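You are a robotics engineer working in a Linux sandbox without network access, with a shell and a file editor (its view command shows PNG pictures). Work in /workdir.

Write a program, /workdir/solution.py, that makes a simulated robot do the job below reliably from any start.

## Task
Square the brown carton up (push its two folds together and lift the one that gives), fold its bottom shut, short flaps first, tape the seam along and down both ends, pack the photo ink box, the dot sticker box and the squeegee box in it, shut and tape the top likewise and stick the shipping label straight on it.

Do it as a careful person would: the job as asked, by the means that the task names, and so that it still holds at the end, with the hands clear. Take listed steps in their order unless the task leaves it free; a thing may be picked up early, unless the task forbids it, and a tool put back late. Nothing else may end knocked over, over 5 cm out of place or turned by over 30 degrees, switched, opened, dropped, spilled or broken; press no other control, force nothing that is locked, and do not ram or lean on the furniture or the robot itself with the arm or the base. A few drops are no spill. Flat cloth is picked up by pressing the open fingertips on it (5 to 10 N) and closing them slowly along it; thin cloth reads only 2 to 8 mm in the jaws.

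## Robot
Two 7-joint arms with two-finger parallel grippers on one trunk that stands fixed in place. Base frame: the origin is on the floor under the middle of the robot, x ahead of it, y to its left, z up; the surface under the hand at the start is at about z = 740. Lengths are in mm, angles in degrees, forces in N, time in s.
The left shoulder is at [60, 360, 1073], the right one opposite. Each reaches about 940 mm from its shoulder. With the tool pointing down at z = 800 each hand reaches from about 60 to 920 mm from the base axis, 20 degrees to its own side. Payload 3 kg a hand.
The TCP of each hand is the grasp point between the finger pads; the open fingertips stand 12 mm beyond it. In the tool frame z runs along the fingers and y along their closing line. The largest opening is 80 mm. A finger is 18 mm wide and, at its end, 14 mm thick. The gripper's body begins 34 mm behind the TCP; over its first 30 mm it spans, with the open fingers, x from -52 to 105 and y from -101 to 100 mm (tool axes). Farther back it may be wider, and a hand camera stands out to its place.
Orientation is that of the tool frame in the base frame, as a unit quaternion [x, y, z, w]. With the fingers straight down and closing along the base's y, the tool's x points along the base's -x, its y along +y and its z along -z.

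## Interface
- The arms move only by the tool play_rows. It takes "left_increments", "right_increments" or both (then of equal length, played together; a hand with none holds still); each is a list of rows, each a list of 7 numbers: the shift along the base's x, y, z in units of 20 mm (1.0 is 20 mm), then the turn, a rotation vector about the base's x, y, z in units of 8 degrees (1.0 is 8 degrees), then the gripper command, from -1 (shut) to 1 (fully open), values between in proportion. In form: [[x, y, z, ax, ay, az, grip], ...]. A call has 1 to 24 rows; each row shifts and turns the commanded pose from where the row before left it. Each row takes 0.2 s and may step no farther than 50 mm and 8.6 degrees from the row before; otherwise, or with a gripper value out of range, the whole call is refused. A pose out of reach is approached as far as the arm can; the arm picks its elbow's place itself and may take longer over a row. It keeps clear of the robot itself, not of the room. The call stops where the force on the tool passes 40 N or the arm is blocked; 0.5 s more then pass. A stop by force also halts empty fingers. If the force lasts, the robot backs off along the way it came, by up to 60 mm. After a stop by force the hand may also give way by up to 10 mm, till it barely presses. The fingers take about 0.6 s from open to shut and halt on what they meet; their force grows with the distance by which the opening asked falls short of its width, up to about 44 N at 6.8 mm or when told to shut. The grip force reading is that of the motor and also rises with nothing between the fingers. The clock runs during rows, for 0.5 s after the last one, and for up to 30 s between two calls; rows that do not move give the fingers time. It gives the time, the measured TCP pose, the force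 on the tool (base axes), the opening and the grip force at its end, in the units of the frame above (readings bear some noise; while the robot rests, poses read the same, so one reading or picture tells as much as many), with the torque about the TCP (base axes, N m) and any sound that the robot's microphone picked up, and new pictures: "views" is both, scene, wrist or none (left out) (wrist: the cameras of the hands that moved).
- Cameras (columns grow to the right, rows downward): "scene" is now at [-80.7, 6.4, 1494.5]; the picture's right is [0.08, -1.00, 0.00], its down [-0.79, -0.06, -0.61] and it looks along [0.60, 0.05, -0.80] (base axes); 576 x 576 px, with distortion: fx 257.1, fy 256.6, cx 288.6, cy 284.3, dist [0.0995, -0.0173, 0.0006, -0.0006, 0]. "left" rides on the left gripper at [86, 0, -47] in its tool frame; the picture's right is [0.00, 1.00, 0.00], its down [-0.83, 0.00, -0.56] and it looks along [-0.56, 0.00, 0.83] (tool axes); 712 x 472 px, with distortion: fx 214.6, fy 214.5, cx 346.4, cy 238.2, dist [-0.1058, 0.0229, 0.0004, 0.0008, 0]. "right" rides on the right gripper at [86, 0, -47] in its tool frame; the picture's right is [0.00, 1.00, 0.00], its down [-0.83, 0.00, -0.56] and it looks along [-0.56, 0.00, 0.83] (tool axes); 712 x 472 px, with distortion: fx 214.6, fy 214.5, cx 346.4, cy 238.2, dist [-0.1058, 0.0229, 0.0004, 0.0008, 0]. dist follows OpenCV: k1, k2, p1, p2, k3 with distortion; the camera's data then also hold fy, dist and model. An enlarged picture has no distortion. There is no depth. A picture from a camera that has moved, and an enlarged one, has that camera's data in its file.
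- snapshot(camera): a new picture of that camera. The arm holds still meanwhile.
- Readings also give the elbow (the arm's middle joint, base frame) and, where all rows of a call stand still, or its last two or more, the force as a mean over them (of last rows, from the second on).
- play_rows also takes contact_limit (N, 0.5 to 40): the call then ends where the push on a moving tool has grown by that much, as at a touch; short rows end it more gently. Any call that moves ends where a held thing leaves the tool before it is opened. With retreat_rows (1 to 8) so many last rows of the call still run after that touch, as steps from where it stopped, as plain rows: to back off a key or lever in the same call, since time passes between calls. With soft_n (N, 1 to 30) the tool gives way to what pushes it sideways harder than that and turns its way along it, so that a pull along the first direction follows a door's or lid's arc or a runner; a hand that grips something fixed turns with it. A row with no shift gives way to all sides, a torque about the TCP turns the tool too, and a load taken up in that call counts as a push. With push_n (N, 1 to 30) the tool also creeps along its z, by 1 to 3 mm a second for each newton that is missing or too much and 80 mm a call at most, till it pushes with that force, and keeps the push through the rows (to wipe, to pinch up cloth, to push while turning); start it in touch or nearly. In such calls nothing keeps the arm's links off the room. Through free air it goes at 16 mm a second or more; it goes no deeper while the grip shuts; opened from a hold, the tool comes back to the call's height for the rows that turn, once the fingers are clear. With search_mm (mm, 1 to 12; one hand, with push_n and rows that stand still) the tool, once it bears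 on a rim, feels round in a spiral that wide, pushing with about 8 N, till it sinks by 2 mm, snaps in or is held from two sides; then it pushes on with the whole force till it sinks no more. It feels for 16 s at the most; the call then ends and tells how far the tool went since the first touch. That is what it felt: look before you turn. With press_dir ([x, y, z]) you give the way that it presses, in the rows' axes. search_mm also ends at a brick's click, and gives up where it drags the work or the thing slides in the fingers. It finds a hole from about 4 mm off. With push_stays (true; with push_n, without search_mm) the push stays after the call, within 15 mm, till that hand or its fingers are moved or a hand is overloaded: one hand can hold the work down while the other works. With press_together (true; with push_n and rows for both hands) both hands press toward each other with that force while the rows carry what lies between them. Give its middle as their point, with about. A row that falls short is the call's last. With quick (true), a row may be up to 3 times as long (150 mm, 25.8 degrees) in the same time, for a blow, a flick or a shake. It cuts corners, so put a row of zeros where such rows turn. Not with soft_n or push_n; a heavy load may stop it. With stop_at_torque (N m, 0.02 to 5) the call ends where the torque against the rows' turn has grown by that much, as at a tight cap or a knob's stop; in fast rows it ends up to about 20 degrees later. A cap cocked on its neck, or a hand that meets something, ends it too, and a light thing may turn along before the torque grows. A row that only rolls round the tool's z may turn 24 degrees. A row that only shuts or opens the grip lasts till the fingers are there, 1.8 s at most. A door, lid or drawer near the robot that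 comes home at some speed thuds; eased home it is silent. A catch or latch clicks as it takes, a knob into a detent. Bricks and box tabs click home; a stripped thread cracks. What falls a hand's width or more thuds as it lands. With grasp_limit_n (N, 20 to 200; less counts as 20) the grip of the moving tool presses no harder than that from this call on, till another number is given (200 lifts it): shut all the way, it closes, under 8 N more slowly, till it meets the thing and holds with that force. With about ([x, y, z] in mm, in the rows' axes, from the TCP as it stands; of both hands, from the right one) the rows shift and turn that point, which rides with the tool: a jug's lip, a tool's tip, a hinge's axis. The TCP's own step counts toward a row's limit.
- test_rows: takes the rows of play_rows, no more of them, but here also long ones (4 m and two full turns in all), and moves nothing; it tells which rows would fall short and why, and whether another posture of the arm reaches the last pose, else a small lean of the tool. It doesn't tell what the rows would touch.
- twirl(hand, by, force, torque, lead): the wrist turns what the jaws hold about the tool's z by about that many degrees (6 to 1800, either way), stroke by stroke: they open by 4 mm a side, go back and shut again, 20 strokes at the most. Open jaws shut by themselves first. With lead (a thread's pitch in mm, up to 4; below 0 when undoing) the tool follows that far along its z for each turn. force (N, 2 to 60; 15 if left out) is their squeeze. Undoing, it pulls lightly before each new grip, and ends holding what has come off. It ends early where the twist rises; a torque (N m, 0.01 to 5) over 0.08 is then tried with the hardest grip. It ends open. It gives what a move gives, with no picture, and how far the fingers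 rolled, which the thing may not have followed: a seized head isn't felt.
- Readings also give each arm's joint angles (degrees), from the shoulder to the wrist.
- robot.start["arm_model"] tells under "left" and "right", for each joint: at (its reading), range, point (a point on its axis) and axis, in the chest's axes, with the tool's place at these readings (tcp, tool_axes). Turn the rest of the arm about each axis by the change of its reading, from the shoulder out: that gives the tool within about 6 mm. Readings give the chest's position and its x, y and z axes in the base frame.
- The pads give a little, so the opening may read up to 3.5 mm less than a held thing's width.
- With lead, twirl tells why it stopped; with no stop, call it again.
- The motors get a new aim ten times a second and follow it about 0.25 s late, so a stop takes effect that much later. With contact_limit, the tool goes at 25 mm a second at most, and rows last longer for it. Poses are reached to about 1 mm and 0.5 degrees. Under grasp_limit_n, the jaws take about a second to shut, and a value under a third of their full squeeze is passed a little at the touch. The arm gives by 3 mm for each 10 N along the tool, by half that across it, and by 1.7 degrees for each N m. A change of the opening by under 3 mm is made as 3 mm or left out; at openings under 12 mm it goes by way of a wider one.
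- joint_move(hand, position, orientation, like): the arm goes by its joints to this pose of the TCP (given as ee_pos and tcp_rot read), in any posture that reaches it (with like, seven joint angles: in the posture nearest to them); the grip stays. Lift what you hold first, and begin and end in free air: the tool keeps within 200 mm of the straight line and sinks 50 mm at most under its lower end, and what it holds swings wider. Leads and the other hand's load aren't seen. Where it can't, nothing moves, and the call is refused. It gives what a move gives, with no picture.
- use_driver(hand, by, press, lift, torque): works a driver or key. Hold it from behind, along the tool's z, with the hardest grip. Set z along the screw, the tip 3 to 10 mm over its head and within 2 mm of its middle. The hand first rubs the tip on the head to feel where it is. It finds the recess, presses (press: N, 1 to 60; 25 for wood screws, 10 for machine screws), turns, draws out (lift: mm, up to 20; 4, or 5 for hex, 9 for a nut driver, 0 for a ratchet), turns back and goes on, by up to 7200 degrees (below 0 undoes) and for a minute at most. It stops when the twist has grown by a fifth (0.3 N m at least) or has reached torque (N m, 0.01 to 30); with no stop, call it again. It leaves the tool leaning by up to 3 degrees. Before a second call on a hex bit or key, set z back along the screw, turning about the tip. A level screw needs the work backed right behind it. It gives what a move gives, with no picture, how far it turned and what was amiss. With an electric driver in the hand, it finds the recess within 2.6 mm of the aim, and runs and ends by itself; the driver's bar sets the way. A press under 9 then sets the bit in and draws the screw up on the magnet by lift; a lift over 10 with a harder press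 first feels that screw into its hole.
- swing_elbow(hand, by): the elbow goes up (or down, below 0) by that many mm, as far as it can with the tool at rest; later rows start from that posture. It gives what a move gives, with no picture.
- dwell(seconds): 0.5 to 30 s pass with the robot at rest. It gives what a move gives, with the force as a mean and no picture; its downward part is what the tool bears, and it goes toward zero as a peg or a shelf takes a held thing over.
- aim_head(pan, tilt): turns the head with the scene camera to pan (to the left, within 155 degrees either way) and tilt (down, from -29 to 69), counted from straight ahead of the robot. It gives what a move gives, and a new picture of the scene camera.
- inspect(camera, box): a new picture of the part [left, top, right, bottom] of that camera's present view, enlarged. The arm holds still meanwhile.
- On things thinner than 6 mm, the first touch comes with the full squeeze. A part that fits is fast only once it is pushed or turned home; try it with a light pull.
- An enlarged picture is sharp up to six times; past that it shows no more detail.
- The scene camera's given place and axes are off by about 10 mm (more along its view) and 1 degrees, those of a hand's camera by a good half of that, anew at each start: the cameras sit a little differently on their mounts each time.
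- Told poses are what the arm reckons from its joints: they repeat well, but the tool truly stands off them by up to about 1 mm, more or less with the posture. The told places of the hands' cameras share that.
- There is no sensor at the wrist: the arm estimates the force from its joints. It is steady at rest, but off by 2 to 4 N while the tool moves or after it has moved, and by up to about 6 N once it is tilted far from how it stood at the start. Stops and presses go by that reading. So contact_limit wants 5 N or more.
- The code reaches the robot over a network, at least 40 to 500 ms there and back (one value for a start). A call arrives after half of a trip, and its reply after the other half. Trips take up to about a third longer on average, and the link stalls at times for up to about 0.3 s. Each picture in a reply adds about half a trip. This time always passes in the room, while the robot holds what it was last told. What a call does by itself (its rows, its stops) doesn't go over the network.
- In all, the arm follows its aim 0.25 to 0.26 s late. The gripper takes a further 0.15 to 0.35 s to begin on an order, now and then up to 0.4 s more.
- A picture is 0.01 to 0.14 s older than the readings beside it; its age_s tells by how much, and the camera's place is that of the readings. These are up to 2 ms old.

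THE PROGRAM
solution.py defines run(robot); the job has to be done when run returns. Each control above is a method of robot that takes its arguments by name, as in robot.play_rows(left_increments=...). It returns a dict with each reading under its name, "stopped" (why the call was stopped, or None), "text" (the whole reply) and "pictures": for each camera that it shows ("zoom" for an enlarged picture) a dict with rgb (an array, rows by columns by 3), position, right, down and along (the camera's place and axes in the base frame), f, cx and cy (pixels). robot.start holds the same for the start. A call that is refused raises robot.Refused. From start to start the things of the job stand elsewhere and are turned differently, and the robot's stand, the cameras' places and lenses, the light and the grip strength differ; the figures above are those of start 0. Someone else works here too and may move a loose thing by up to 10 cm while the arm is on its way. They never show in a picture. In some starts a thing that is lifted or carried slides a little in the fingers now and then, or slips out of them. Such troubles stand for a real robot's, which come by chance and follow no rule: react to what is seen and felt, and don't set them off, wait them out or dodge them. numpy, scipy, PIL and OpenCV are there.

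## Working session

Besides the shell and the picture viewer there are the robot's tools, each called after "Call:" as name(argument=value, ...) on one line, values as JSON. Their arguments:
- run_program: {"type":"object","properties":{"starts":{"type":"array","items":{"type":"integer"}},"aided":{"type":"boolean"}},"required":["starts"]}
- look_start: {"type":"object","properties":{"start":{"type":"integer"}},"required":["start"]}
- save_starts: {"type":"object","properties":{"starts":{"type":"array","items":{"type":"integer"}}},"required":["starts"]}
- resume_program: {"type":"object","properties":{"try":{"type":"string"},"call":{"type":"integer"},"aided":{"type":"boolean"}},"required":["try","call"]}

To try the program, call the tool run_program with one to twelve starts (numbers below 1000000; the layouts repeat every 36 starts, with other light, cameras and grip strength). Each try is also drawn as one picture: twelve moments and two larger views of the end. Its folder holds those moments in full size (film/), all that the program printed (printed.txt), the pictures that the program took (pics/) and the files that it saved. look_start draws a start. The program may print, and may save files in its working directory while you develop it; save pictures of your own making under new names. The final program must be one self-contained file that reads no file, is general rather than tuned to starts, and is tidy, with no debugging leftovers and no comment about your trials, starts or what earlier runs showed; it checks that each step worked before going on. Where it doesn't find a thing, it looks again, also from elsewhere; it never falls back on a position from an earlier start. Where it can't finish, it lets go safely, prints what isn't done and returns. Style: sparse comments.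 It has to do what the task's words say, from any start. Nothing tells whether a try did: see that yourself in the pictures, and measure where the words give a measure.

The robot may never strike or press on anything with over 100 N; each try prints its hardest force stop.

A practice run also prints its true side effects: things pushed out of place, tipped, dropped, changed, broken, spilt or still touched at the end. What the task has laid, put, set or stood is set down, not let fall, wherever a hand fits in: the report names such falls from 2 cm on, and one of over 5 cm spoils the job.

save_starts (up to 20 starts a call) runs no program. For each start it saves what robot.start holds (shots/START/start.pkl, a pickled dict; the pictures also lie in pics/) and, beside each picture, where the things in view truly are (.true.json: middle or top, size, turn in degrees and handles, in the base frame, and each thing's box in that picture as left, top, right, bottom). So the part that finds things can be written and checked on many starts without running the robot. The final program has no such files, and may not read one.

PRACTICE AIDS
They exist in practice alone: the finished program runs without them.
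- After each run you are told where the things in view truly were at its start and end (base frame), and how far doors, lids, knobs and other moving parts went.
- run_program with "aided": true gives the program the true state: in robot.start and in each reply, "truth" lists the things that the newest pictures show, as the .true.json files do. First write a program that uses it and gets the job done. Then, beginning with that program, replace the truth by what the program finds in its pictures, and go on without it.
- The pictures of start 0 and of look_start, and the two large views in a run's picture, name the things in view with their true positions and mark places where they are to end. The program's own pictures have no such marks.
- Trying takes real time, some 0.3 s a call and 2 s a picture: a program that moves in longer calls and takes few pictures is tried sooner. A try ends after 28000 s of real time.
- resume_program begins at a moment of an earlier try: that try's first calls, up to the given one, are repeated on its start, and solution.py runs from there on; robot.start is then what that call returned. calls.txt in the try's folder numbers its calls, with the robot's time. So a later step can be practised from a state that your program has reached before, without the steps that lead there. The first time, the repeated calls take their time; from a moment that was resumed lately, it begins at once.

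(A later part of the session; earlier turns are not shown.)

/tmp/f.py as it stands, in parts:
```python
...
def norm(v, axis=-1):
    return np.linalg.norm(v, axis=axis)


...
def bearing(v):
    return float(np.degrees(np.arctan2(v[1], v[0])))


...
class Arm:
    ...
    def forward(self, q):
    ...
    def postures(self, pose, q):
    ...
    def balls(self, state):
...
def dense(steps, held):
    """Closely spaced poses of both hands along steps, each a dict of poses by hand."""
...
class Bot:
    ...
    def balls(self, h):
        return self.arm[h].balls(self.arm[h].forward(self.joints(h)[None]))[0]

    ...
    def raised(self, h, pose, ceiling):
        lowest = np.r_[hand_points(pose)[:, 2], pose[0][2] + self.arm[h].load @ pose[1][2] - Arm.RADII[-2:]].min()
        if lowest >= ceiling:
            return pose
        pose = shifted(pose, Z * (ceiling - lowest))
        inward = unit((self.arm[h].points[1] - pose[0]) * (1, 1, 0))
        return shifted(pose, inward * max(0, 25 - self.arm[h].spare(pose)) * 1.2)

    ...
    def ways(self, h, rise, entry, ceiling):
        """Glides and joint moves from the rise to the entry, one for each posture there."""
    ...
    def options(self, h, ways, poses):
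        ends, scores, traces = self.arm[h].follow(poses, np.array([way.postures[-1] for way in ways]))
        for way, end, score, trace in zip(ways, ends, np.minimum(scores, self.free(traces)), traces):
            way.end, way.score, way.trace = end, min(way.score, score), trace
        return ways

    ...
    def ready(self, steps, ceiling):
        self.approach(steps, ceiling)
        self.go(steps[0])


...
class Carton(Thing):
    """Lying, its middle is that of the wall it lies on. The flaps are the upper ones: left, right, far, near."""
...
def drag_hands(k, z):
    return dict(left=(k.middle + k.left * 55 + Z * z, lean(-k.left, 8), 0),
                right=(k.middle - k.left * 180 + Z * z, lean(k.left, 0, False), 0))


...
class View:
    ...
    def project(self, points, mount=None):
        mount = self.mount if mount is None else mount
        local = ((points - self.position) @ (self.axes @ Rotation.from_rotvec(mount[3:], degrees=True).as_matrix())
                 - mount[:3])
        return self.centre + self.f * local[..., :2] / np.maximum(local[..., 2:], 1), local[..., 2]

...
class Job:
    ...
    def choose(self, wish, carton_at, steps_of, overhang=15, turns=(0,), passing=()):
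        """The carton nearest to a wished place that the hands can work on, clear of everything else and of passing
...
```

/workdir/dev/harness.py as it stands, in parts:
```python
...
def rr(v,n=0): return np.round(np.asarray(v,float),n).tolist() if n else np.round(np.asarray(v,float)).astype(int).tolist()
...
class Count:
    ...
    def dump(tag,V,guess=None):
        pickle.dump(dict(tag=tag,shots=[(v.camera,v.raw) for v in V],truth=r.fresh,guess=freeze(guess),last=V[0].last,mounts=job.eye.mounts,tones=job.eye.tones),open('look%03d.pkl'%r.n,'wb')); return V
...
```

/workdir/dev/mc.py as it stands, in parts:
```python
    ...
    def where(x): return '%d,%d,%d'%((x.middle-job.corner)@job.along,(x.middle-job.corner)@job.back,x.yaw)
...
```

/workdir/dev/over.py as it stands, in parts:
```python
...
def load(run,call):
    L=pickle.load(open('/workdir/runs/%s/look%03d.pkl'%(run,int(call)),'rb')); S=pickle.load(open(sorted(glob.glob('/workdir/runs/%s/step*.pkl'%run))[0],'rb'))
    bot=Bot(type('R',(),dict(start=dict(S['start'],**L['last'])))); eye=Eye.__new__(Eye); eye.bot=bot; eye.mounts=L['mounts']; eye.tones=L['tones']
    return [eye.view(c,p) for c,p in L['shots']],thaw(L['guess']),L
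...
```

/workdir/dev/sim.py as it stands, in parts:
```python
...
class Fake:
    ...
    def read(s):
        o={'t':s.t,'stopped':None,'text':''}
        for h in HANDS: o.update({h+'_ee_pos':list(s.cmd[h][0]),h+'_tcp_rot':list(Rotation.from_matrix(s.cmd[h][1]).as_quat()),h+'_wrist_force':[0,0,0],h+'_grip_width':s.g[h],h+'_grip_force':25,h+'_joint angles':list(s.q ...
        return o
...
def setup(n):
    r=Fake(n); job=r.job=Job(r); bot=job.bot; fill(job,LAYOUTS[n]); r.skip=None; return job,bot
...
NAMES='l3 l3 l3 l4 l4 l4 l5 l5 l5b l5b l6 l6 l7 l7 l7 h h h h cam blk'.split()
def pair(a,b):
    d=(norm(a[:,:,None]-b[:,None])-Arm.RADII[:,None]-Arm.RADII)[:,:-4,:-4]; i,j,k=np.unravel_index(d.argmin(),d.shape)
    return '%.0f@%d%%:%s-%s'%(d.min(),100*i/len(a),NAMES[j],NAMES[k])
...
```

```bash
cd /workdir && export OMP_NUM_THREADS=1 OPENBLAS_NUM_THREADS=1 && cat > /tmp/d2.py <<'EOF'
LIB=1
exec(open('/workdir/dev/sim.py').read())
job,bot=setup(24); k=job.carton; bot.ready([ASIDE],job.ceiling)
Q=dict(left=[45.2, 41.0, 0.8, 88.6, -5.6, 43.3, 28.3],right=[11.2, 47.3, -4.2, 76.4, 3.9, 56.4, 27.5])
B={h:bot.arm[h].balls(bot.arm[h].forward(np.array([Q[h]]))) for h in HANDS}
print(pair(B['left'],B['right']))
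d=(norm(B['left'][0][:,None]-B['right'][0][None])-Arm.RADII[:,None]-Arm.RADII)[:-4,:-4]
for i in np.argsort(d.ravel())[:8]: a,b=np.unravel_index(i,d.shape); print(a,NAMES[a],b,NAMES[b],round(d[a,b]),rr(B['left'][0][a]),rr(B['right'][0][b]))
goal=job.choose((360,130),lambda spot:Carton(spot,bearing(job.along)),fold_steps,50,(0,-6,-12))
steps=[drag_hands(k,50),drag_hands(k,20),drag_hands(goal,20)]
for h in HANDS:
    for w in bot.options(h,bot.ways(h,bot.aim[h],bot.raised(h,steps[0][h],job.ceiling),job.ceiling),dense(steps,bot.aim)[h]):
        if w.score>10: print(h,bool(w.glide),rr(w.postures[-1]),round(w.score),round(w.cost,1))
EOF
python3 /tmp/d2.py; grep -rh "meet the other" runs/*/printed.txt runs/*/dev.txt | cut -c1-200 | sort | uniq -c | sort -rn | head -30;  grep -rl "meet the other" runs/*/printed.txt runs/*/dev.txt; grep -rh "REFUSED" runs/0[789]*/dev.txt | cut -d' ' -f2- | sort | uniq -c | sort -rn | head
```

```text
47@0%:l7-l5
12 l7 7 l5 47 [540, -147, 1139] [524, -285, 1205]
13 l7 11 l6 82 [549, -150, 1075] [705, -255, 1083]
13 l7 7 l5 82 [549, -150, 1075] [524, -285, 1205]
20 blk 19 cam 85 [597, -169, 954] [710, -222, 944]
14 l7 11 l6 87 [557, -154, 1010] [705, -255, 1083]
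12 l7 6 l5 93 [540, -147, 1139] [458, -292, 1249]
12 l7 11 l6 99 [540, -147, 1139] [705, -255, 1083]
10 l6 5 l4 100 [438, -128, 1071] [335, -251, 1223]
left True [38, 43, 10, 86, -14, 45, 34] 20 0
left False [37, 43, 12, 86, -16, 45, 35] 20 3.9
left False [11, 55, 48, 83, -51, 56, 51] 20 4.5
left False [59, 44, -16, 86, 10, 44, 20] 20 4.0
left False [94, 77, -76, 82, 75, 70, -6] 13 5.0
left False [53, 43, -8, 86, 3, 44, 24] 20 3.9
left False [70, 48, -31, 85, 25, 47, 12] 20 4.8
left False [2, 68, 66, 82, -70, 67, 56] 17 4.1
left False [78, 52, -41, 85, 37, 50, 7] 20 4.7
left False [42, 43, 5, 86, -9, 44, 31] 20 3.9
left False [23, 48, 30, 85, -34, 49, 44] 20 4.0
left False [29, 45, 22, 85, -26, 47, 40] 20 4.0
left False [89, 64, -61, 83, 59, 60, -2] 20 5.1
left False [83, 57, -50, 84, 46, 54, 3] 20 4.8
left False [-88, -72, 109, 82, 69, 66, -5] 15 5.1
left False [6, 61, 57, 82, -61, 61, 54] 20 4.4
left False [92, 70, -69, 82, 67, 65, -4] 18 4.9
left False [-86, -79, 102, 81, 78, 72, -6] 11 5.1
left False [17, 51, 39, 84, -42, 52, 47] 20 4.7
left False [0, 76, 76, 81, -80, 74, 58] 11 4.3
right True [16, 48, -10, 76, 9, 57, 25] 21 0
right False [14, 48, -8, 76, 7, 57, 26] 21 3.5
right False [-24, 61, 51, 73, -47, 67, 50] 20 4.1
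right False [-10, 51, 26, 75, -24, 59, 41] 21 3.8
right False [47, 71, -67, 72, 64, 76, 4] 18 4.4
right False [29, 52, -30, 75, 27, 60, 17] 21 3.6
right False [-29, 68, 62, 72, -59, 73, 54] 20 4.3
right False [21, 49, -17, 75, 15, 58, 22] 21 3.5
right False [34, 55, -38, 74, 35, 62, 13] 21 3.6
right False [3, 48, 8, 76, -7, 57, 33] 21 3.6
right False [50, 79, -78, 71, 75, 82, 2] 10 5.3
right False [44, 65, -58, 73, 54, 71, 6] 21 3.8
right False [-21, 57, 44, 74, -40, 64, 48] 21 4.0
right False [8, 47, 1, 76, -1, 57, 30] 21 3.6
right False [40, 60, -49, 73, 45, 66, 9] 21 3.7
right False [-16, 54, 35, 74, -32, 62, 44] 21 3.9
right False [-3, 49, 15, 76, -13, 58, 36] 21 3.7
right False [-33, 78, 76, 71, -74, 81, 57] 12 4.6
      2 Trying to square the carton up: row 17 (row 17: the arm would meet the other arm; short by 7.0 mm and 0.0 degrees)
      1 {'stopped': None, 't': 59.9, 'left_ee_pos': [574.3, -160.1, 881.7], 'left_tcp_rot': [0.184, 0.98, -0.013, 0.069], 'left_wrist_force': [-0.9, -1.1, -1.6], 'left_torque': [0.0, 0.0, 0.03], 'left_grip_wi
      1 [30 drag] Trying to square the carton up: row 16 (row 16: the arm would meet the other arm; short by 3.0 mm and 0.0 degrees)
      1 [214 tape] Trying to shut and tape the bottom: row 9 (row 9: the arm would meet the other arm; short by 5.0 mm and 1.0 degrees)
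      1 Trying to square the carton up: row 17 (row 17: the arm would meet the other arm; short by 6.0 mm and 0.0 degrees)
      1 Trying to square the carton up: row 17 (row 17: the arm would meet the other arm; short by 4.0 mm and 0.0 degrees)
      1 Trying to shut and tape the top: row 6 (row 6: the arm would meet the other arm; short by 20.0 mm and 5.0 degrees)
      1 ABORT 12 flare Trouble('row 3 (row 3: the arm would meet the other arm; short by 8.0 mm and 0.0 degrees)') [('flare', 717), ('go', 212), ('sweep', 211), ('play', 206)]
      1 ABORT 12 flare Trouble('row 3 (row 3: the arm would meet the other arm; short by 5.0 mm and 0.0 degrees)') [('flare', 717), ('go', 212), ('sweep', 211), ('play', 206)]
      1 ABORT 12 flare Trouble('row 3 (row 3: the arm would meet the other arm; short by 4.0 mm and 0.0 degrees)') [('flare', 717), ('go', 212), ('sweep', 211), ('play', 206)]
      1   REACH right row 4 (row 4: the arm would meet the other arm; short by 23.0 mm and 6.0 degrees)
      1   REACH right row 4 (row 4: the arm would meet the other arm; short by 22.0 mm and 5.0 degrees)
      1   REACH right row 3 (row 3: the arm would meet the other arm; short by 26.0 mm and 0.0 degrees)
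      1   REACH right row 18 (row 18: the arm would meet the other arm; short by 5.0 mm and 2.0 degrees)
      1   REACH left  row 5 (row 5: the arm would meet the other arm; short by 6.0 mm and 0.0 degrees)
      1   REACH left  row 13 (row 13: the arm would meet the other arm; short by 5.0 mm and 0.0 degrees)
      1   REACH left  row 1 (row 1: the arm would meet the other arm; short by 4.0 mm and 0.0 degrees)
      1   REACH left  row 1 (row 1: the arm would meet the other arm; short by 13.0 mm and 0.0 degrees)
      1    TROUBLE 30 drag row 16 (row 16: the arm would meet the other arm; short by 3.0 mm and 0.0 degrees)
      1    TROUBLE 214 tape row 9 (row 9: the arm would meet the other arm; short by 5.0 mm and 1.0 degrees)
runs/019_start1/printed.txt
runs/021_start1/printed.txt
runs/026_start1/printed.txt
runs/028_start1/printed.txt
runs/047_start1/printed.txt
runs/049_start1/printed.txt
runs/051_start1/printed.txt
runs/052_start1/printed.txt
runs/068_start10/printed.txt
runs/068_start48/printed.txt
runs/068_start67/printed.txt
runs/079_start111/printed.txt
runs/080_start201/printed.txt
runs/085_start297/printed.txt
runs/092_start420/printed.txt
runs/093_start420/printed.txt
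runs/079_start111/dev.txt
runs/080_start201/dev.txt
     58 joint_move REFUSED it found no way there; nothing moved
```

```bash
cd /workdir && export OMP_NUM_THREADS=1 OPENBLAS_NUM_THREADS=1 && cat > /tmp/d3.py <<'EOF'
LIB=1
exec(open('/workdir/dev/sim.py').read())
import re
job,bot=setup(24)
def seg(a,b,c,d):
    s=np.linspace(0,1,21)[:,None]; return norm((a+(b-a)*s)[:,None]-(c+(d-c)*s)[None]).min()
rows=[]
for f in sorted(glob.glob('/workdir/runs/0[78]*/dev.txt')):
    q={}; L=open(f).read().split('\n')
    for i,l in enumerate(L):
        for m in re.finditer(r' ([lr])\[[^q]*? q(\[[^\]]*\])',l): q[m[1]]=eval(m[2])
        if ' play ' in l and len(q)==2:
            bad=i+1<len(L) and 'meet the other' in L[i+1]
            rows.append((f[14:26],l.split()[0],l.split()[3],bad,q['l'],q['r']))
rows.append(('420','30','drag',True,[45.2, 41.0, 0.8, 88.6, -5.6, 43.3, 28.3],[11.2, 47.3, -4.2, 76.4, 3.9, 56.4, 27.5]))
SA=bot.arm['left'].forward(np.array([r[4] for r in rows],float)); SB=bot.arm['right'].forward(np.array([r[5] for r in rows],float))
A=bot.arm['left'].balls(SA); B=bot.arm['right'].balls(SB)
pickle.dump((rows,A,B,SA,SB),open('/tmp/gaps.pkl','wb'))
D=(norm(A[:,:,None]-B[:,None])-Arm.RADII[:,None]-Arm.RADII)[:,:-4,:-4]
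print(len(rows))
for i,r in enumerate(rows):
    if r[3]:
        d=D[i]; print(r[:3],[(NAMES[a],NAMES[b],round(d[a,b])) for a,b in zip(*np.unravel_index(np.argsort(d.ravel())[:4],d.shape))])
ok=np.array([not r[3] for r in rows]); G=sorted(set(NAMES))
for ga in G:
    line=[]
    for gb in G:
        m=D[ok][:,np.array(NAMES)==ga][:,:,np.array(NAMES)==gb].min((1,2)); line.append('%s:%.0f/%.0f'%(gb,m.min(),np.sort(m)[20]))
    print(ga,*line)
EOF
python3 /tmp/d3.py
```

```text
13309
('079_start111', '214', 'tape:1066') [('l6', 'h', 164), ('blk', 'h', 185), ('l7', 'h', 200), ('l6', 'h', 205)]
('080_start201', '30', 'drag:919') [('l7', 'l5', 49), ('l7', 'l6', 77), ('blk', 'cam', 80), ('l7', 'l6', 81)]
('420', '30', 'drag') [('l7', 'l5', 47), ('l7', 'l6', 82), ('l7', 'l5', 82), ('blk', 'cam', 85)]
blk blk:66/75 cam:70/73 h:31/38 l3:211/249 l4:118/145 l5:119/145 l5b:118/147 l6:73/86 l7:78/83
cam blk:96/103 cam:144/150 h:76/86 l3:193/232 l4:114/158 l5:63/95 l5b:70/81 l6:28/42 l7:113/122
h blk:15/23 cam:99/103 h:42/48 l3:128/180 l4:56/91 l5:111/141 l5b:105/145 l6:64/77 l7:26/46
l3 blk:214/281 cam:124/192 h:170/209 l3:315/339 l4:245/258 l5:248/295 l5b:173/209 l6:117/145 l7:83/133
l4 blk:172/192 cam:71/93 h:99/125 l3:198/250 l4:121/200 l5:199/240 l5b:96/134 l6:56/74 l7:98/118
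l5 blk:125/147 cam:28/49 h:80/104 l3:159/187 l4:89/120 l5:138/183 l5b:146/188 l6:112/131 l7:104/124
l5b blk:94/112 cam:18/42 h:60/74 l3:114/144 l4:50/75 l5:105/132 l5b:144/167 l6:117/132 l7:84/108
l6 blk:85/98 cam:46/67 h:58/71 l3:90/129 l4:11/47 l5:57/94 l5b:128/159 l6:99/124 l7:99/112
l7 blk:56/88 cam:92/101 h:66/78 l3:141/170 l4:30/65 l5:32/57 l5b:78/126 l6:55/70 l7:73/104
```

```bash
cd /workdir && export OMP_NUM_THREADS=1 OPENBLAS_NUM_THREADS=1 && cat > /tmp/d4.py <<'EOF'
LIB=1
exec(open('/workdir/dev/sim.py').read())
rows,A,B,SA,SB=pickle.load(open('/tmp/gaps.pkl','rb'))
ok=np.array([not r[3] for r in rows]); bad=[i for i,r in enumerate(rows) if r[3] and 'drag' in r[2]]
def W(S,side): return S[3]*np.where(np.arange(7)%2,1,-side)[:,None]
WB,PB=W(SB,-1),SB[2]; WA,PA=W(SA,1),SA[2]
for off in (-75,-40,0,40,75):
  for k in (220,185,150,115,80):
    c=PB[:,4]-k*WB[:,4]+off*WB[:,5]
    d=(norm(A[:,:-4]-c[:,None])-Arm.RADII[:-4]); m=d.min(1)
    print(off,k,'bad',rr(m[bad]),'ok',rr(np.sort(m[ok])[[0,1,2,5,10,30]]),[rows[i][2] for i in np.argsort(np.where(ok,m,999))[:3]])
EOF
python3 /tmp/d4.py; ls runs/093_start420/film runs/092_start420/film
```

```text
-75 220 bad [177, 176] ok [104, 130, 142, 146, 150, 158] ['flare:1163', 'flare:1163', 'flare:1163']
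-75 185 bad [169, 169] ok [106, 125, 126, 134, 137, 144] ['flare:1163', 'flare:1163', 'flare:1163']
-75 150 bad [167, 167] ok [113, 115, 122, 128, 129, 137] ['flare:1163', 'flare:1163', 'flare:1164']
-75 115 bad [170, 171] ok [113, 119, 120, 122, 125, 130] ['flare:1163', 'flare:1164', 'flare:1163']
-75 80 bad [178, 180] ok [105, 107, 107, 109, 112, 121] ['flare:1161', 'flare:1162', 'flare:1163']
-40 220 bad [145, 143] ok [94, 126, 129, 133, 138, 148] ['flare:1163', 'flare:1161', 'flare:1163']
-40 185 bad [135, 135] ok [96, 118, 121, 125, 127, 137] ['flare:1163', 'flare:1161', 'flare:1162']
-40 150 bad [132, 133] ok [106, 116, 116, 118, 122, 132] ['flare:1163', 'flare:1161', 'flare:1162']
-40 115 bad [136, 138] ok [116, 116, 120, 120, 120, 127] ['flare:1161', 'flare:1161', 'flare:1163']
-40 80 bad [146, 149] ok [103, 104, 105, 106, 109, 116] ['flare:1161', 'flare:1163', 'flare:1161']
0 220 bad [109, 107] ok [92, 102, 105, 109, 114, 125] ['flare:1163', 'fold_short:977', 'fold_short:976']
0 185 bad [97, 96] ok [94, 97, 97, 101, 103, 114] ['flare:1163', 'drag:919', 'let_go:1354']
0 150 bad [94, 94] ok [94, 94, 94, 96, 98, 109] ['let_go:1354', 'let_go:1354', 'drag:919']
0 115 bad [99, 100] ok [97, 98, 98, 99, 101, 110] ['drag:919', 'let_go:1347', 'let_go:1347']
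0 80 bad [112, 114] ok [99, 99, 101, 103, 105, 110] ['flare:1066', 'flare:1160', 'flare:1160']
40 220 bad [76, 73] ok [75, 76, 76, 85, 86, 98] ['drag:919', 'let_go:1354', 'let_go:1354']
40 185 bad [61, 59] ok [61, 61, 61, 68, 69, 84] ['drag:919', 'let_go:1354', 'let_go:1354']
40 150 bad [56, 56] ok [56, 56, 57, 61, 62, 78] ['let_go:1354', 'let_go:1354', 'drag:919']
40 115 bad [63, 65] ok [63, 63, 64, 65, 66, 79] ['let_go:1354', 'let_go:1354', 'let_go:1347']
40 80 bad [79, 82] ok [76, 76, 78, 79, 81, 88] ['let_go:1347', 'let_go:1347', 'drag:919']
75 220 bad [52, 48] ok [50, 52, 52, 62, 65, 77] ['drag:919', 'let_go:1354', 'let_go:1354']
75 185 bad [32, 30] ok [31, 32, 32, 42, 45, 59] ['drag:919', 'let_go:1354', 'let_go:1354']
75 150 bad [25, 25] ok [25, 25, 26, 33, 37, 50] ['let_go:1354', 'let_go:1354', 'drag:919']
75 115 bad [35, 37] ok [35, 35, 35, 37, 41, 53] ['let_go:1354', 'let_go:1354', 'drag:918']
75 80 bad [56, 59] ok [54, 54, 55, 56, 58, 65] ['let_go:1347', 'let_go:1347', 'drag:918']
runs/092_start420/film:
00_0s.png
01_10s.png
02_15s.png
03_27s.png
04_42s.png
05_53s.png
06_60s.png
07_77s.png
08_84s.png
09_100s.png
10_109s.png
11_117s.png

runs/093_start420/film:
00_0s.png
01_5s.png
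02_10s.png
03_10s.png
04_15s.png
05_22s.png
06_27s.png
07_42s.png
08_51s.png
09_51s.png
10_60s.png
11_60s.png
```

```bash
cd /workdir && export OMP_NUM_THREADS=1 OPENBLAS_NUM_THREADS=1 && cat > /tmp/d5.py <<'EOF'
LIB=1
exec(open('/workdir/dev/sim.py').read())
rows,A,B,SA,SB=pickle.load(open('/tmp/gaps.pkl','rb'))
im=cv2.imread('/workdir/runs/092_start420/film/06_60s.png'); print(im.shape)
pic=json.load(open('/workdir/runs/092_start420/pics/000_scene.json')); print(list(pic))
S=4*576/im.shape[0]; big=cv2.resize(im,None,fx=S,fy=S,interpolation=cv2.INTER_CUBIC); raw=big.copy()
if 'f' not in pic: pic['f']=pic['fx']
for X in (A[-1],B[-1]):
    for i,c in enumerate(X[:15]):
        u=project(pic,c)*4; w=(c-pic['position'])@np.array(pic['along'])
        cv2.circle(big,tuple(int(x) for x in u),int(4*pic['f']*Arm.RADII[i]/w),(0,0,255) if i in(8,9) else (255,0,0),2)
cv2.imwrite('/workdir/pics/m.png',np.vstack([raw[400:1100,600:2100],big[400:1100,600:2100]]))
EOF
python3 /tmp/d5.py
```

```text
(400, 640, 3)
['position', 'right', 'down', 'along', 'f', 'cx', 'cy', 'fy', 'dist', 'model', 'age_s']
```

View /workdir/pics/m.png

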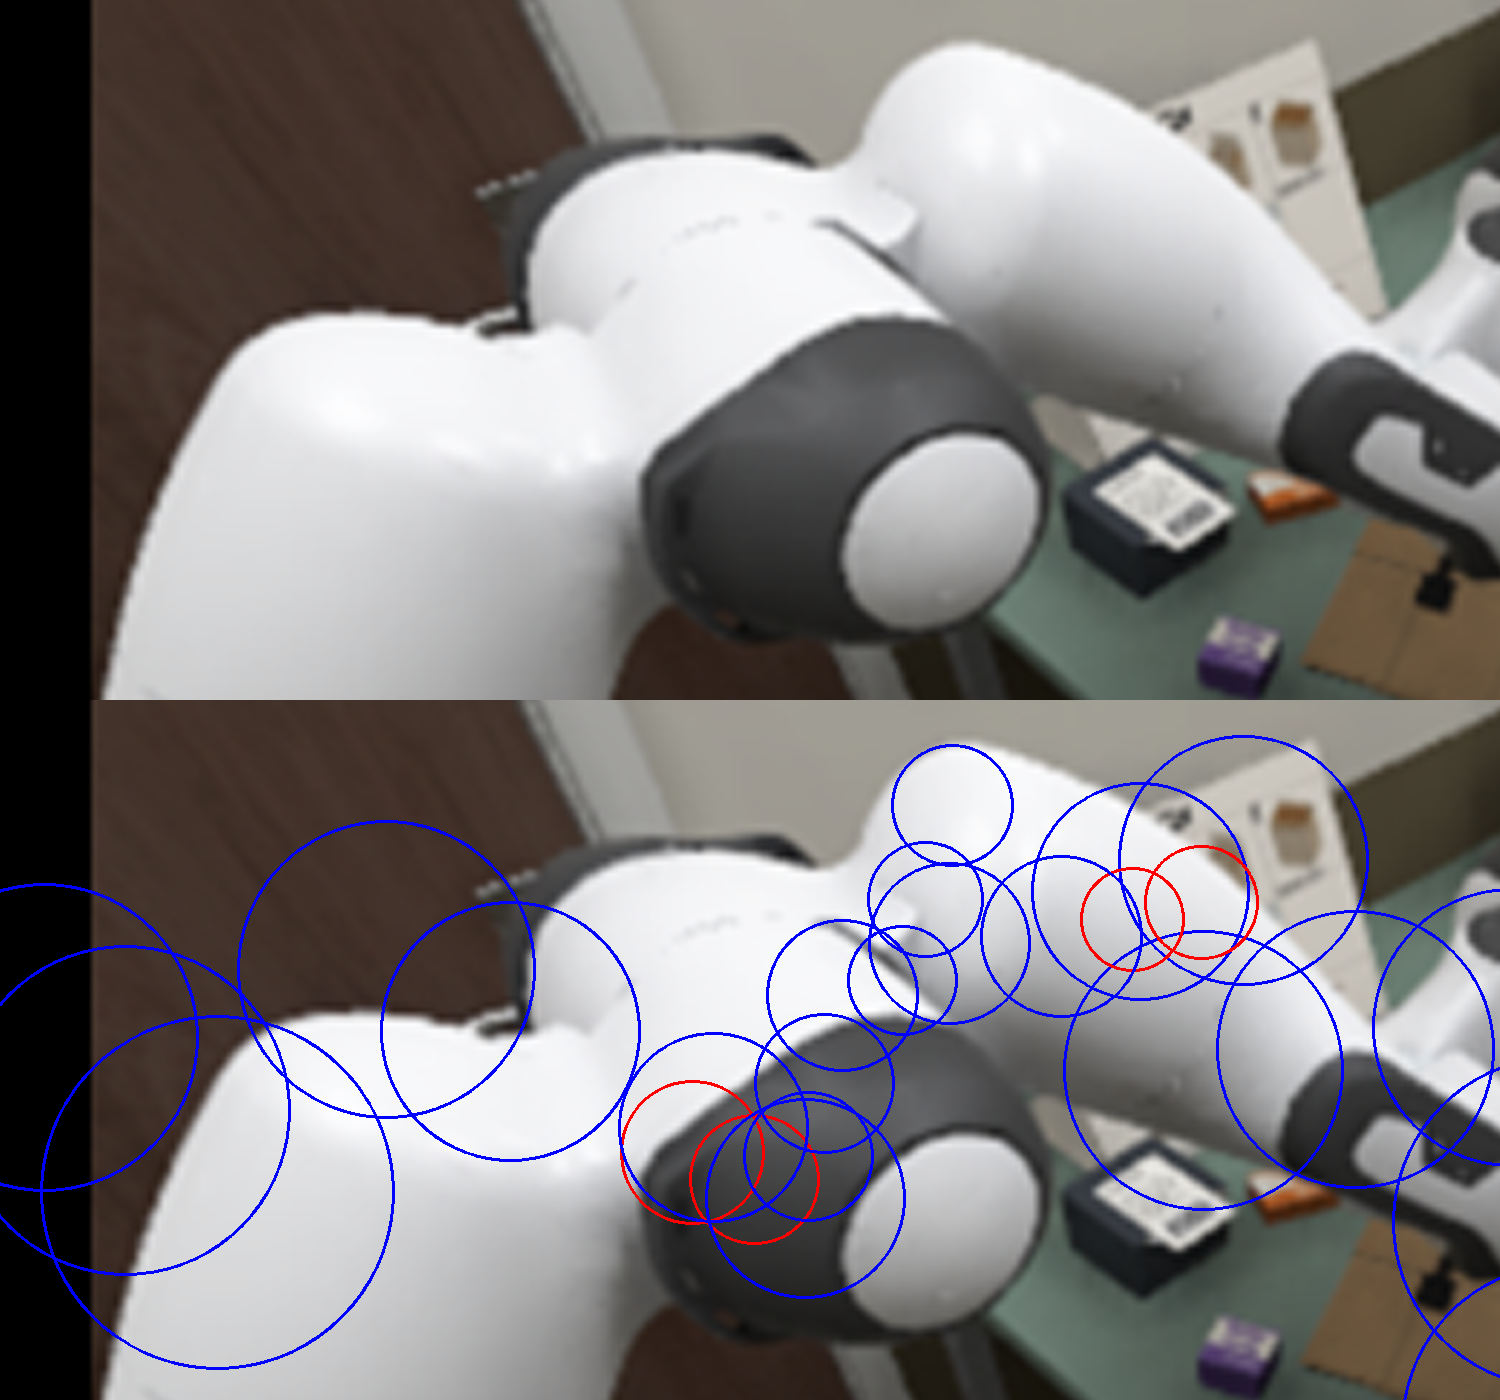

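```bash
cd /workdir && export OMP_NUM_THREADS=1 OPENBLAS_NUM_THREADS=1 && cat > /tmp/d6.py <<'EOF'
LIB=1
exec(open('/workdir/dev/sim.py').read())
rows,A,B,SA,SB=pickle.load(open('/tmp/gaps.pkl','rb'))
ok=np.array([not r[3] and r[0][:12]!='080_start201' for r in rows]); bad=[i for i,r in enumerate(rows) if r[3] and 'drag' in r[2]]
for off,r in ((0,84),(20,64),(40,46)):
    def ext(a):
        c=a[:,7]+(a[:,7]-a[:,6])*0.875; return np.concatenate([a[:,:-4],(c+(c-a[:,8])*off/75)[:,None]],1)
    R=np.r_[Arm.RADII[:-4],r]; D=norm(ext(A)[:,:,None]-ext(B)[:,None])-R[:,None]-R
    for name,m in (('left ball',D[:,-1].min(1)),('right ball',D[:,:,-1].min(1))):
        o=np.argsort(np.where(ok,m,999)); print(off,name,'bad',rr(m[bad]),'ok',rr(m[o[[0,1,2,5,10,30,100]]]),[rows[i][2] for i in o[[0,1,2,5,10,30]]])
EOF
python3 /tmp/d6.py; grep -h -B3 -A3 "meet the other" runs/079_start111/dev.txt | cut -c1-260; cat runs/085_start297/printed.txt; grep -n "" src/50_tape.py | sed -n 1,82p
```

```text
0 left ball bad [136, 123] ok [20, 22, 22, 25, 34, 42, 59] ['lay_strip:1058', 'lay_strip:1057', 'lay_strip:1057', 'lay_strip:1057', 'lay_strip:1054', 'tape:1015']
0 right ball bad [10, 10] ok [10, 12, 12, 13, 19, 26, 44] ['drag:919', 'flare:1162', 'let_go:1347', 'drag:919', 'square:964', 'drag:876']
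20 left ball bad [171, 160] ok [48, 49, 51, 60, 63, 73, 89] ['lay_strip:1057', 'lay_strip:1056', 'lay_strip:1058', 'lay_strip:1057', 'lay_strip:1055', 'lay_strip:1058']
20 right ball bad [11, 11] ok [13, 14, 14, 16, 22, 31, 50] ['drag:919', 'flare:1162', 'let_go:1347', 'drag:920', 'drag:876', 'fold_short:977']
40 left ball bad [205, 195] ok [75, 76, 82, 88, 92, 102, 116] ['lay_strip:1057', 'lay_strip:1056', 'lay_strip:1058', 'lay_strip:1056', 'lay_strip:1057', 'tape:998']
40 right ball bad [10, 10] ok [14, 15, 15, 16, 24, 34, 53] ['drag:918', 'let_go:1347', 'let_go:1347', 'flare:1161', 'drag:876', 'drag:918']
212 play t354 tape:1065 r[604, -56, 1221] e[0.0, -0.3, -0.1] F[-2, 0, -4] M[0.03, -0.12, 0.09] w22.1 q[-63, 52, 108, 121, -82, 43, -142] snap 
213 play t355 tape:1066 l[625, 32, 959] e[-0.2, -1.1, -0.1] F[1, -1, 0] M[0.1, 0.14, -0.21] w0.0 q[-28, 46, 60, 101, 2, 55, -95]  
214 play t357 tape:1066 l[545, 135, 1033] e[-0.4, -1.2, -0.6] F[2, 1, 0] M[0.12, 0.13, -0.04] w0.0 q[-62, 28, 82, 122, 14, 61, -105]  
   TROUBLE 214 tape row 9 (row 9: the arm would meet the other arm; short by 5.0 mm and 1.0 degrees)
215 play t359 let_go:1336 r[604, -56, 1241] e[-0.2, -0.2, -0.4] F[0, -2, -3] M[0.13, 0.04, 0.21] w22.1 q[-63, 52, 110, 119, -79, 44, -144]  
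   plan 20 ('left', 'right') l:-25 r:j20
216 join t364 park_gun:1070 r[802, -385, 1024] e[-0.2, 0.4, -0.4] F[1, 0, -3] M[-0.53, 0.16, 0.15] w22.1 q[-51, 41, 54, 97, 2, 34, -62]  
Trying to shut and tape the top: row 6 (row 6: the arm would meet the other arm; short by 20.0 mm and 5.0 degrees)
The carton is packed, taped and labelled.
1:
2:    # --- Taping ---
3:    def gun_holds(self,*guns):
4:        """Grasps at the end of the handle that reach the gun in all these places, the best first."""
5:        found=[]
6:        for along,tilt,roll in itertools.product((-30,-42,-51),(25,35,45),(0,-8,-15,-22,-28)):
7:            how=along,tilt,False,roll,-roll/3; holds=[gun.grasp(*how) for gun in guns]; spare=self.bot.spare(right_only(holds))
8:            if spare>6 and hand_points(holds[0])[:,2].min()>TABLE+3.5: found.append((min(spare,25)+roll/2+along/4,how))
9:        return [how for _,how in sorted(found,reverse=True)]
10:    def move_gun(self,goal):
11:        """Slides the gun along the table by its handle."""
12:        gun=self.gun; bot=self.bot; holds=self.gun_holds(gun,goal); expect(holds,'the tape gun is out of reach')
13:        def path():
14:            a,b=gun.grasp(*holds[0]),goal.grasp(*holds[0])
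15:            return right_only([shifted(a,-60*a[1][:,2]),a,shifted(b,0,0),shifted(b,-60*b[1][:,2])])
16:        self.hover(gun,path); steps=path(); self.gun_home=self.gun_home or gun.like()
17:        self.close_in(steps[1]); bot.grip('right',0); expect(bot.width('right')>15,'the handle is not in the fingers')
18:        bot.go(steps[2],step=12); bot.grip('right',60); bot.go(steps[3])
19:        gun.middle,gun.yaw=goal.middle,goal.yaw; self.look(gun)
20:    def take_gun(self):
21:        bot=self.bot; gun=self.gun; self.look(gun)
22:        if bot.arm['right'].spare(gun.grasp())<12:
23:            nearer=(gun.like(middle=gun.middle-(self.along*0.5+self.back*0.87)*pull) for pull in range(10,400,10))
24:            self.move_gun(next(g for g in nearer if bot.arm['right'].spare(g.grasp())>25))
25:        def path():
26:            grasp=gun.grasp(); back=heading(gun.yaw)
27:            return right_only([shifted(grasp,Z*60-back*15),shifted(grasp,Z*30),grasp,shifted(grasp,Z*30,0),shifted(grasp,Z*280-back*120,0)])
28:        self.hover(gun,path); steps=path(); self.gun_home,self.gun_rest=self.gun_home or gun.like(),gun.like()
29:        bot.go(steps[1]); self.close_in(steps[2]); bot.grip('right',0)
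30:        expect(19<bot.width('right')<26,'the handle is not in the fingers')
31:        self.hold_gun(Gun.GRIP); bot.go(steps[3],step=4); bot.go(steps[4],step=30)
32:    def hold_gun(self,grip):
33:        self.grip=grip
34:        self.bot.arm['right'].load=(np.array([Gun.ROLL,Gun.ROLLER])-grip[0])@grip[1] if grip else Arm.EMPTY
35:    def look_at_grip(self):
36:        held=HeldGun(self.bot.pose('right'),self.grip); views=self.eye.views(held,40)
37:        match=max((refine(held,views,reach) for reach in (12,30)),key=lambda match:match.value)
38:        expect(not match.wrong,'the tape gun has turned in the fingers')
39:        if match.sure: self.hold_gun(match.thing.grip)
40:    def roll(self,*keys):
41:        """Rolls through keys of (run, pitch, press, pry, drag)."""
42:        poses=[]
43:        for a,b in zip(keys,keys[1:]):
44:            n=int(max(abs(b[0]-a[0])/(3.5 if 108<abs(a[0]+b[0])/2<129 else 9),abs(b[1]-a[1])/5))+1
45:            poses+=[roller_hand(self.carton,self.grip,*(vec(*a)+(vec(*b)-a)*i/n)) for i in range(1,n+1)]
46:        self.bot.play(right_only(poses))
47:    def carry_gun(self,*places,**options):
48:        for where in places: self.bot.go(dict(right=gun_hand(self.carton,self.grip,*where)),**options)
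49:    def lay_strip(self):
50:        """One strip: up the right end, along the seam and down the left end, where it is torn off."""
51:        bot=self.bot; k=self.carton; pry=np.interp(bot.last['right_grip_force'],(22,36),(5,0))
52:        self.carry_gun((-150,20,92)); self.carry_gun((-135,-55,92),hold=2); hanging,shut=bot.force('right')[2],bot.width('right')
53:        self.roll((-181,92,-6,0,0),(-180,92,0,0,0),(-179.5,92,3,0,0),(-179,92,6,0,0),(-179,92,6,0.4*pry,1),(-179,92,6,0.8*pry,2),(-128.5,92,6,1.1*pry,2))
54:        self.roll((-128.5,92,6,1.1*pry),(-118,87,6-pry,pry),(-108.5,80,9-3*pry,0.7*pry),(-104,80,12-3*pry,0.4*pry),(-100,80,15,0.3*pry))
55:        for _ in range(6):
56:            stalled=bot.width('right')>shut+0.6; lack=-12 if stalled else min(12,15-(bot.force('right')[2]-hanging))
57:            if abs(lack)<3: break
58:            self.grip=self.grip[0]+vec(0.3*lack,0,0),self.grip[1]; bot.go(dict(right=roller_hand(k,self.grip,-100,80,15,0.3*pry)),hold=2)
59:        expect(abs(lack)<8,'the roller does not bear on the seam')
60:        self.roll((-100,80,15,0.3*pry),(-40,80,15,0))
61:        bot.go(dict(left=straddle_hand(k,25))); bot.go(dict(left=beside_hand(k,20))); bot.go(dict(left=beside_hand(k,-8)),step=8)
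62:        self.roll((-40,80,15),(60,79,15),(100,77,14),(108.5,76,11))
63:        corner=[(119,9,75),(124,9,73),(130,11,68),(135,13,60),(137,11,52),(137,8,44),(137,5,36),(136,1,29),(133,-2,24),(128,-3,24),(124,-3,24),(120,-3,24),(117,-3,24),(115,-3,24,-0.5*pry)]
64:        bot.play(right_only(gun_hand(k,self.grip,*where) for where in corner))
65:        self.roll((134,24,8,-0.6*pry),(143,24,8,-0.9*pry),(180,24,8,-1.1*pry))
66:        self.carry_gun((140,-45,32),(195,-10,55),(170,70,75),swing=6)
67:    def tape(self):
68:        """Lays the strip and, however that ends, takes both hands off the carton."""
69:        bot=self.bot; k=self.carton
70:        bot.ready(tape_steps(k,self.grip),self.ceiling); self.look_at_grip()
71:        try: self.lay_strip()
72:        finally:
73:            roller=HeldGun(bot.aim['right'],self.grip).at(Gun.ROLLER)-k.at(0,0)
74:            if roller[2]<60: bot.go(dict(right=shifted(bot.aim['right'],Z*(70-roller[2])+k.left*20*np.sign(roller@k.left))),step=20)
75:            self.carry_gun((0,90,85),swing=6)
76:            bot.go(dict(left=shifted(bot.aim['left'],Z*33))); bot.go(dict(left=shifted(beside_hand(k,100),k.left*130)))
77:    def park_gun(self):
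78:        bot=self.bot; axes=spin(self.gun.yaw)
79:        rest=self.gun.middle+Z*29+axes@self.grip[0],axes@self.grip[1],0; over=shifted(rest,Z*110-axes[:,0]*40)
80:        bot.ready(right_only([shifted(rest,Z*250-axes[:,0]*120),over,rest]),self.ceiling)
81:        bot.go(dict(right=over)); bot.go(dict(right=shifted(rest,Z*40)),step=25); bot.go(dict(right=rest),step=8,contact_limit=8)
82:        bot.grip('right',60); self.hold_gun(None); bot.go(dict(right=shifted(over,0,60)))
```

```bash
cd /workdir && export OMP_NUM_THREADS=1 OPENBLAS_NUM_THREADS=1 && (time timeout 560 python3 dev/sim.py all 22 > /tmp/before.txt) 2>&1 | grep real; cat /tmp/before.txt | cut -c1-250
```

```text
real	9m20.013s
```

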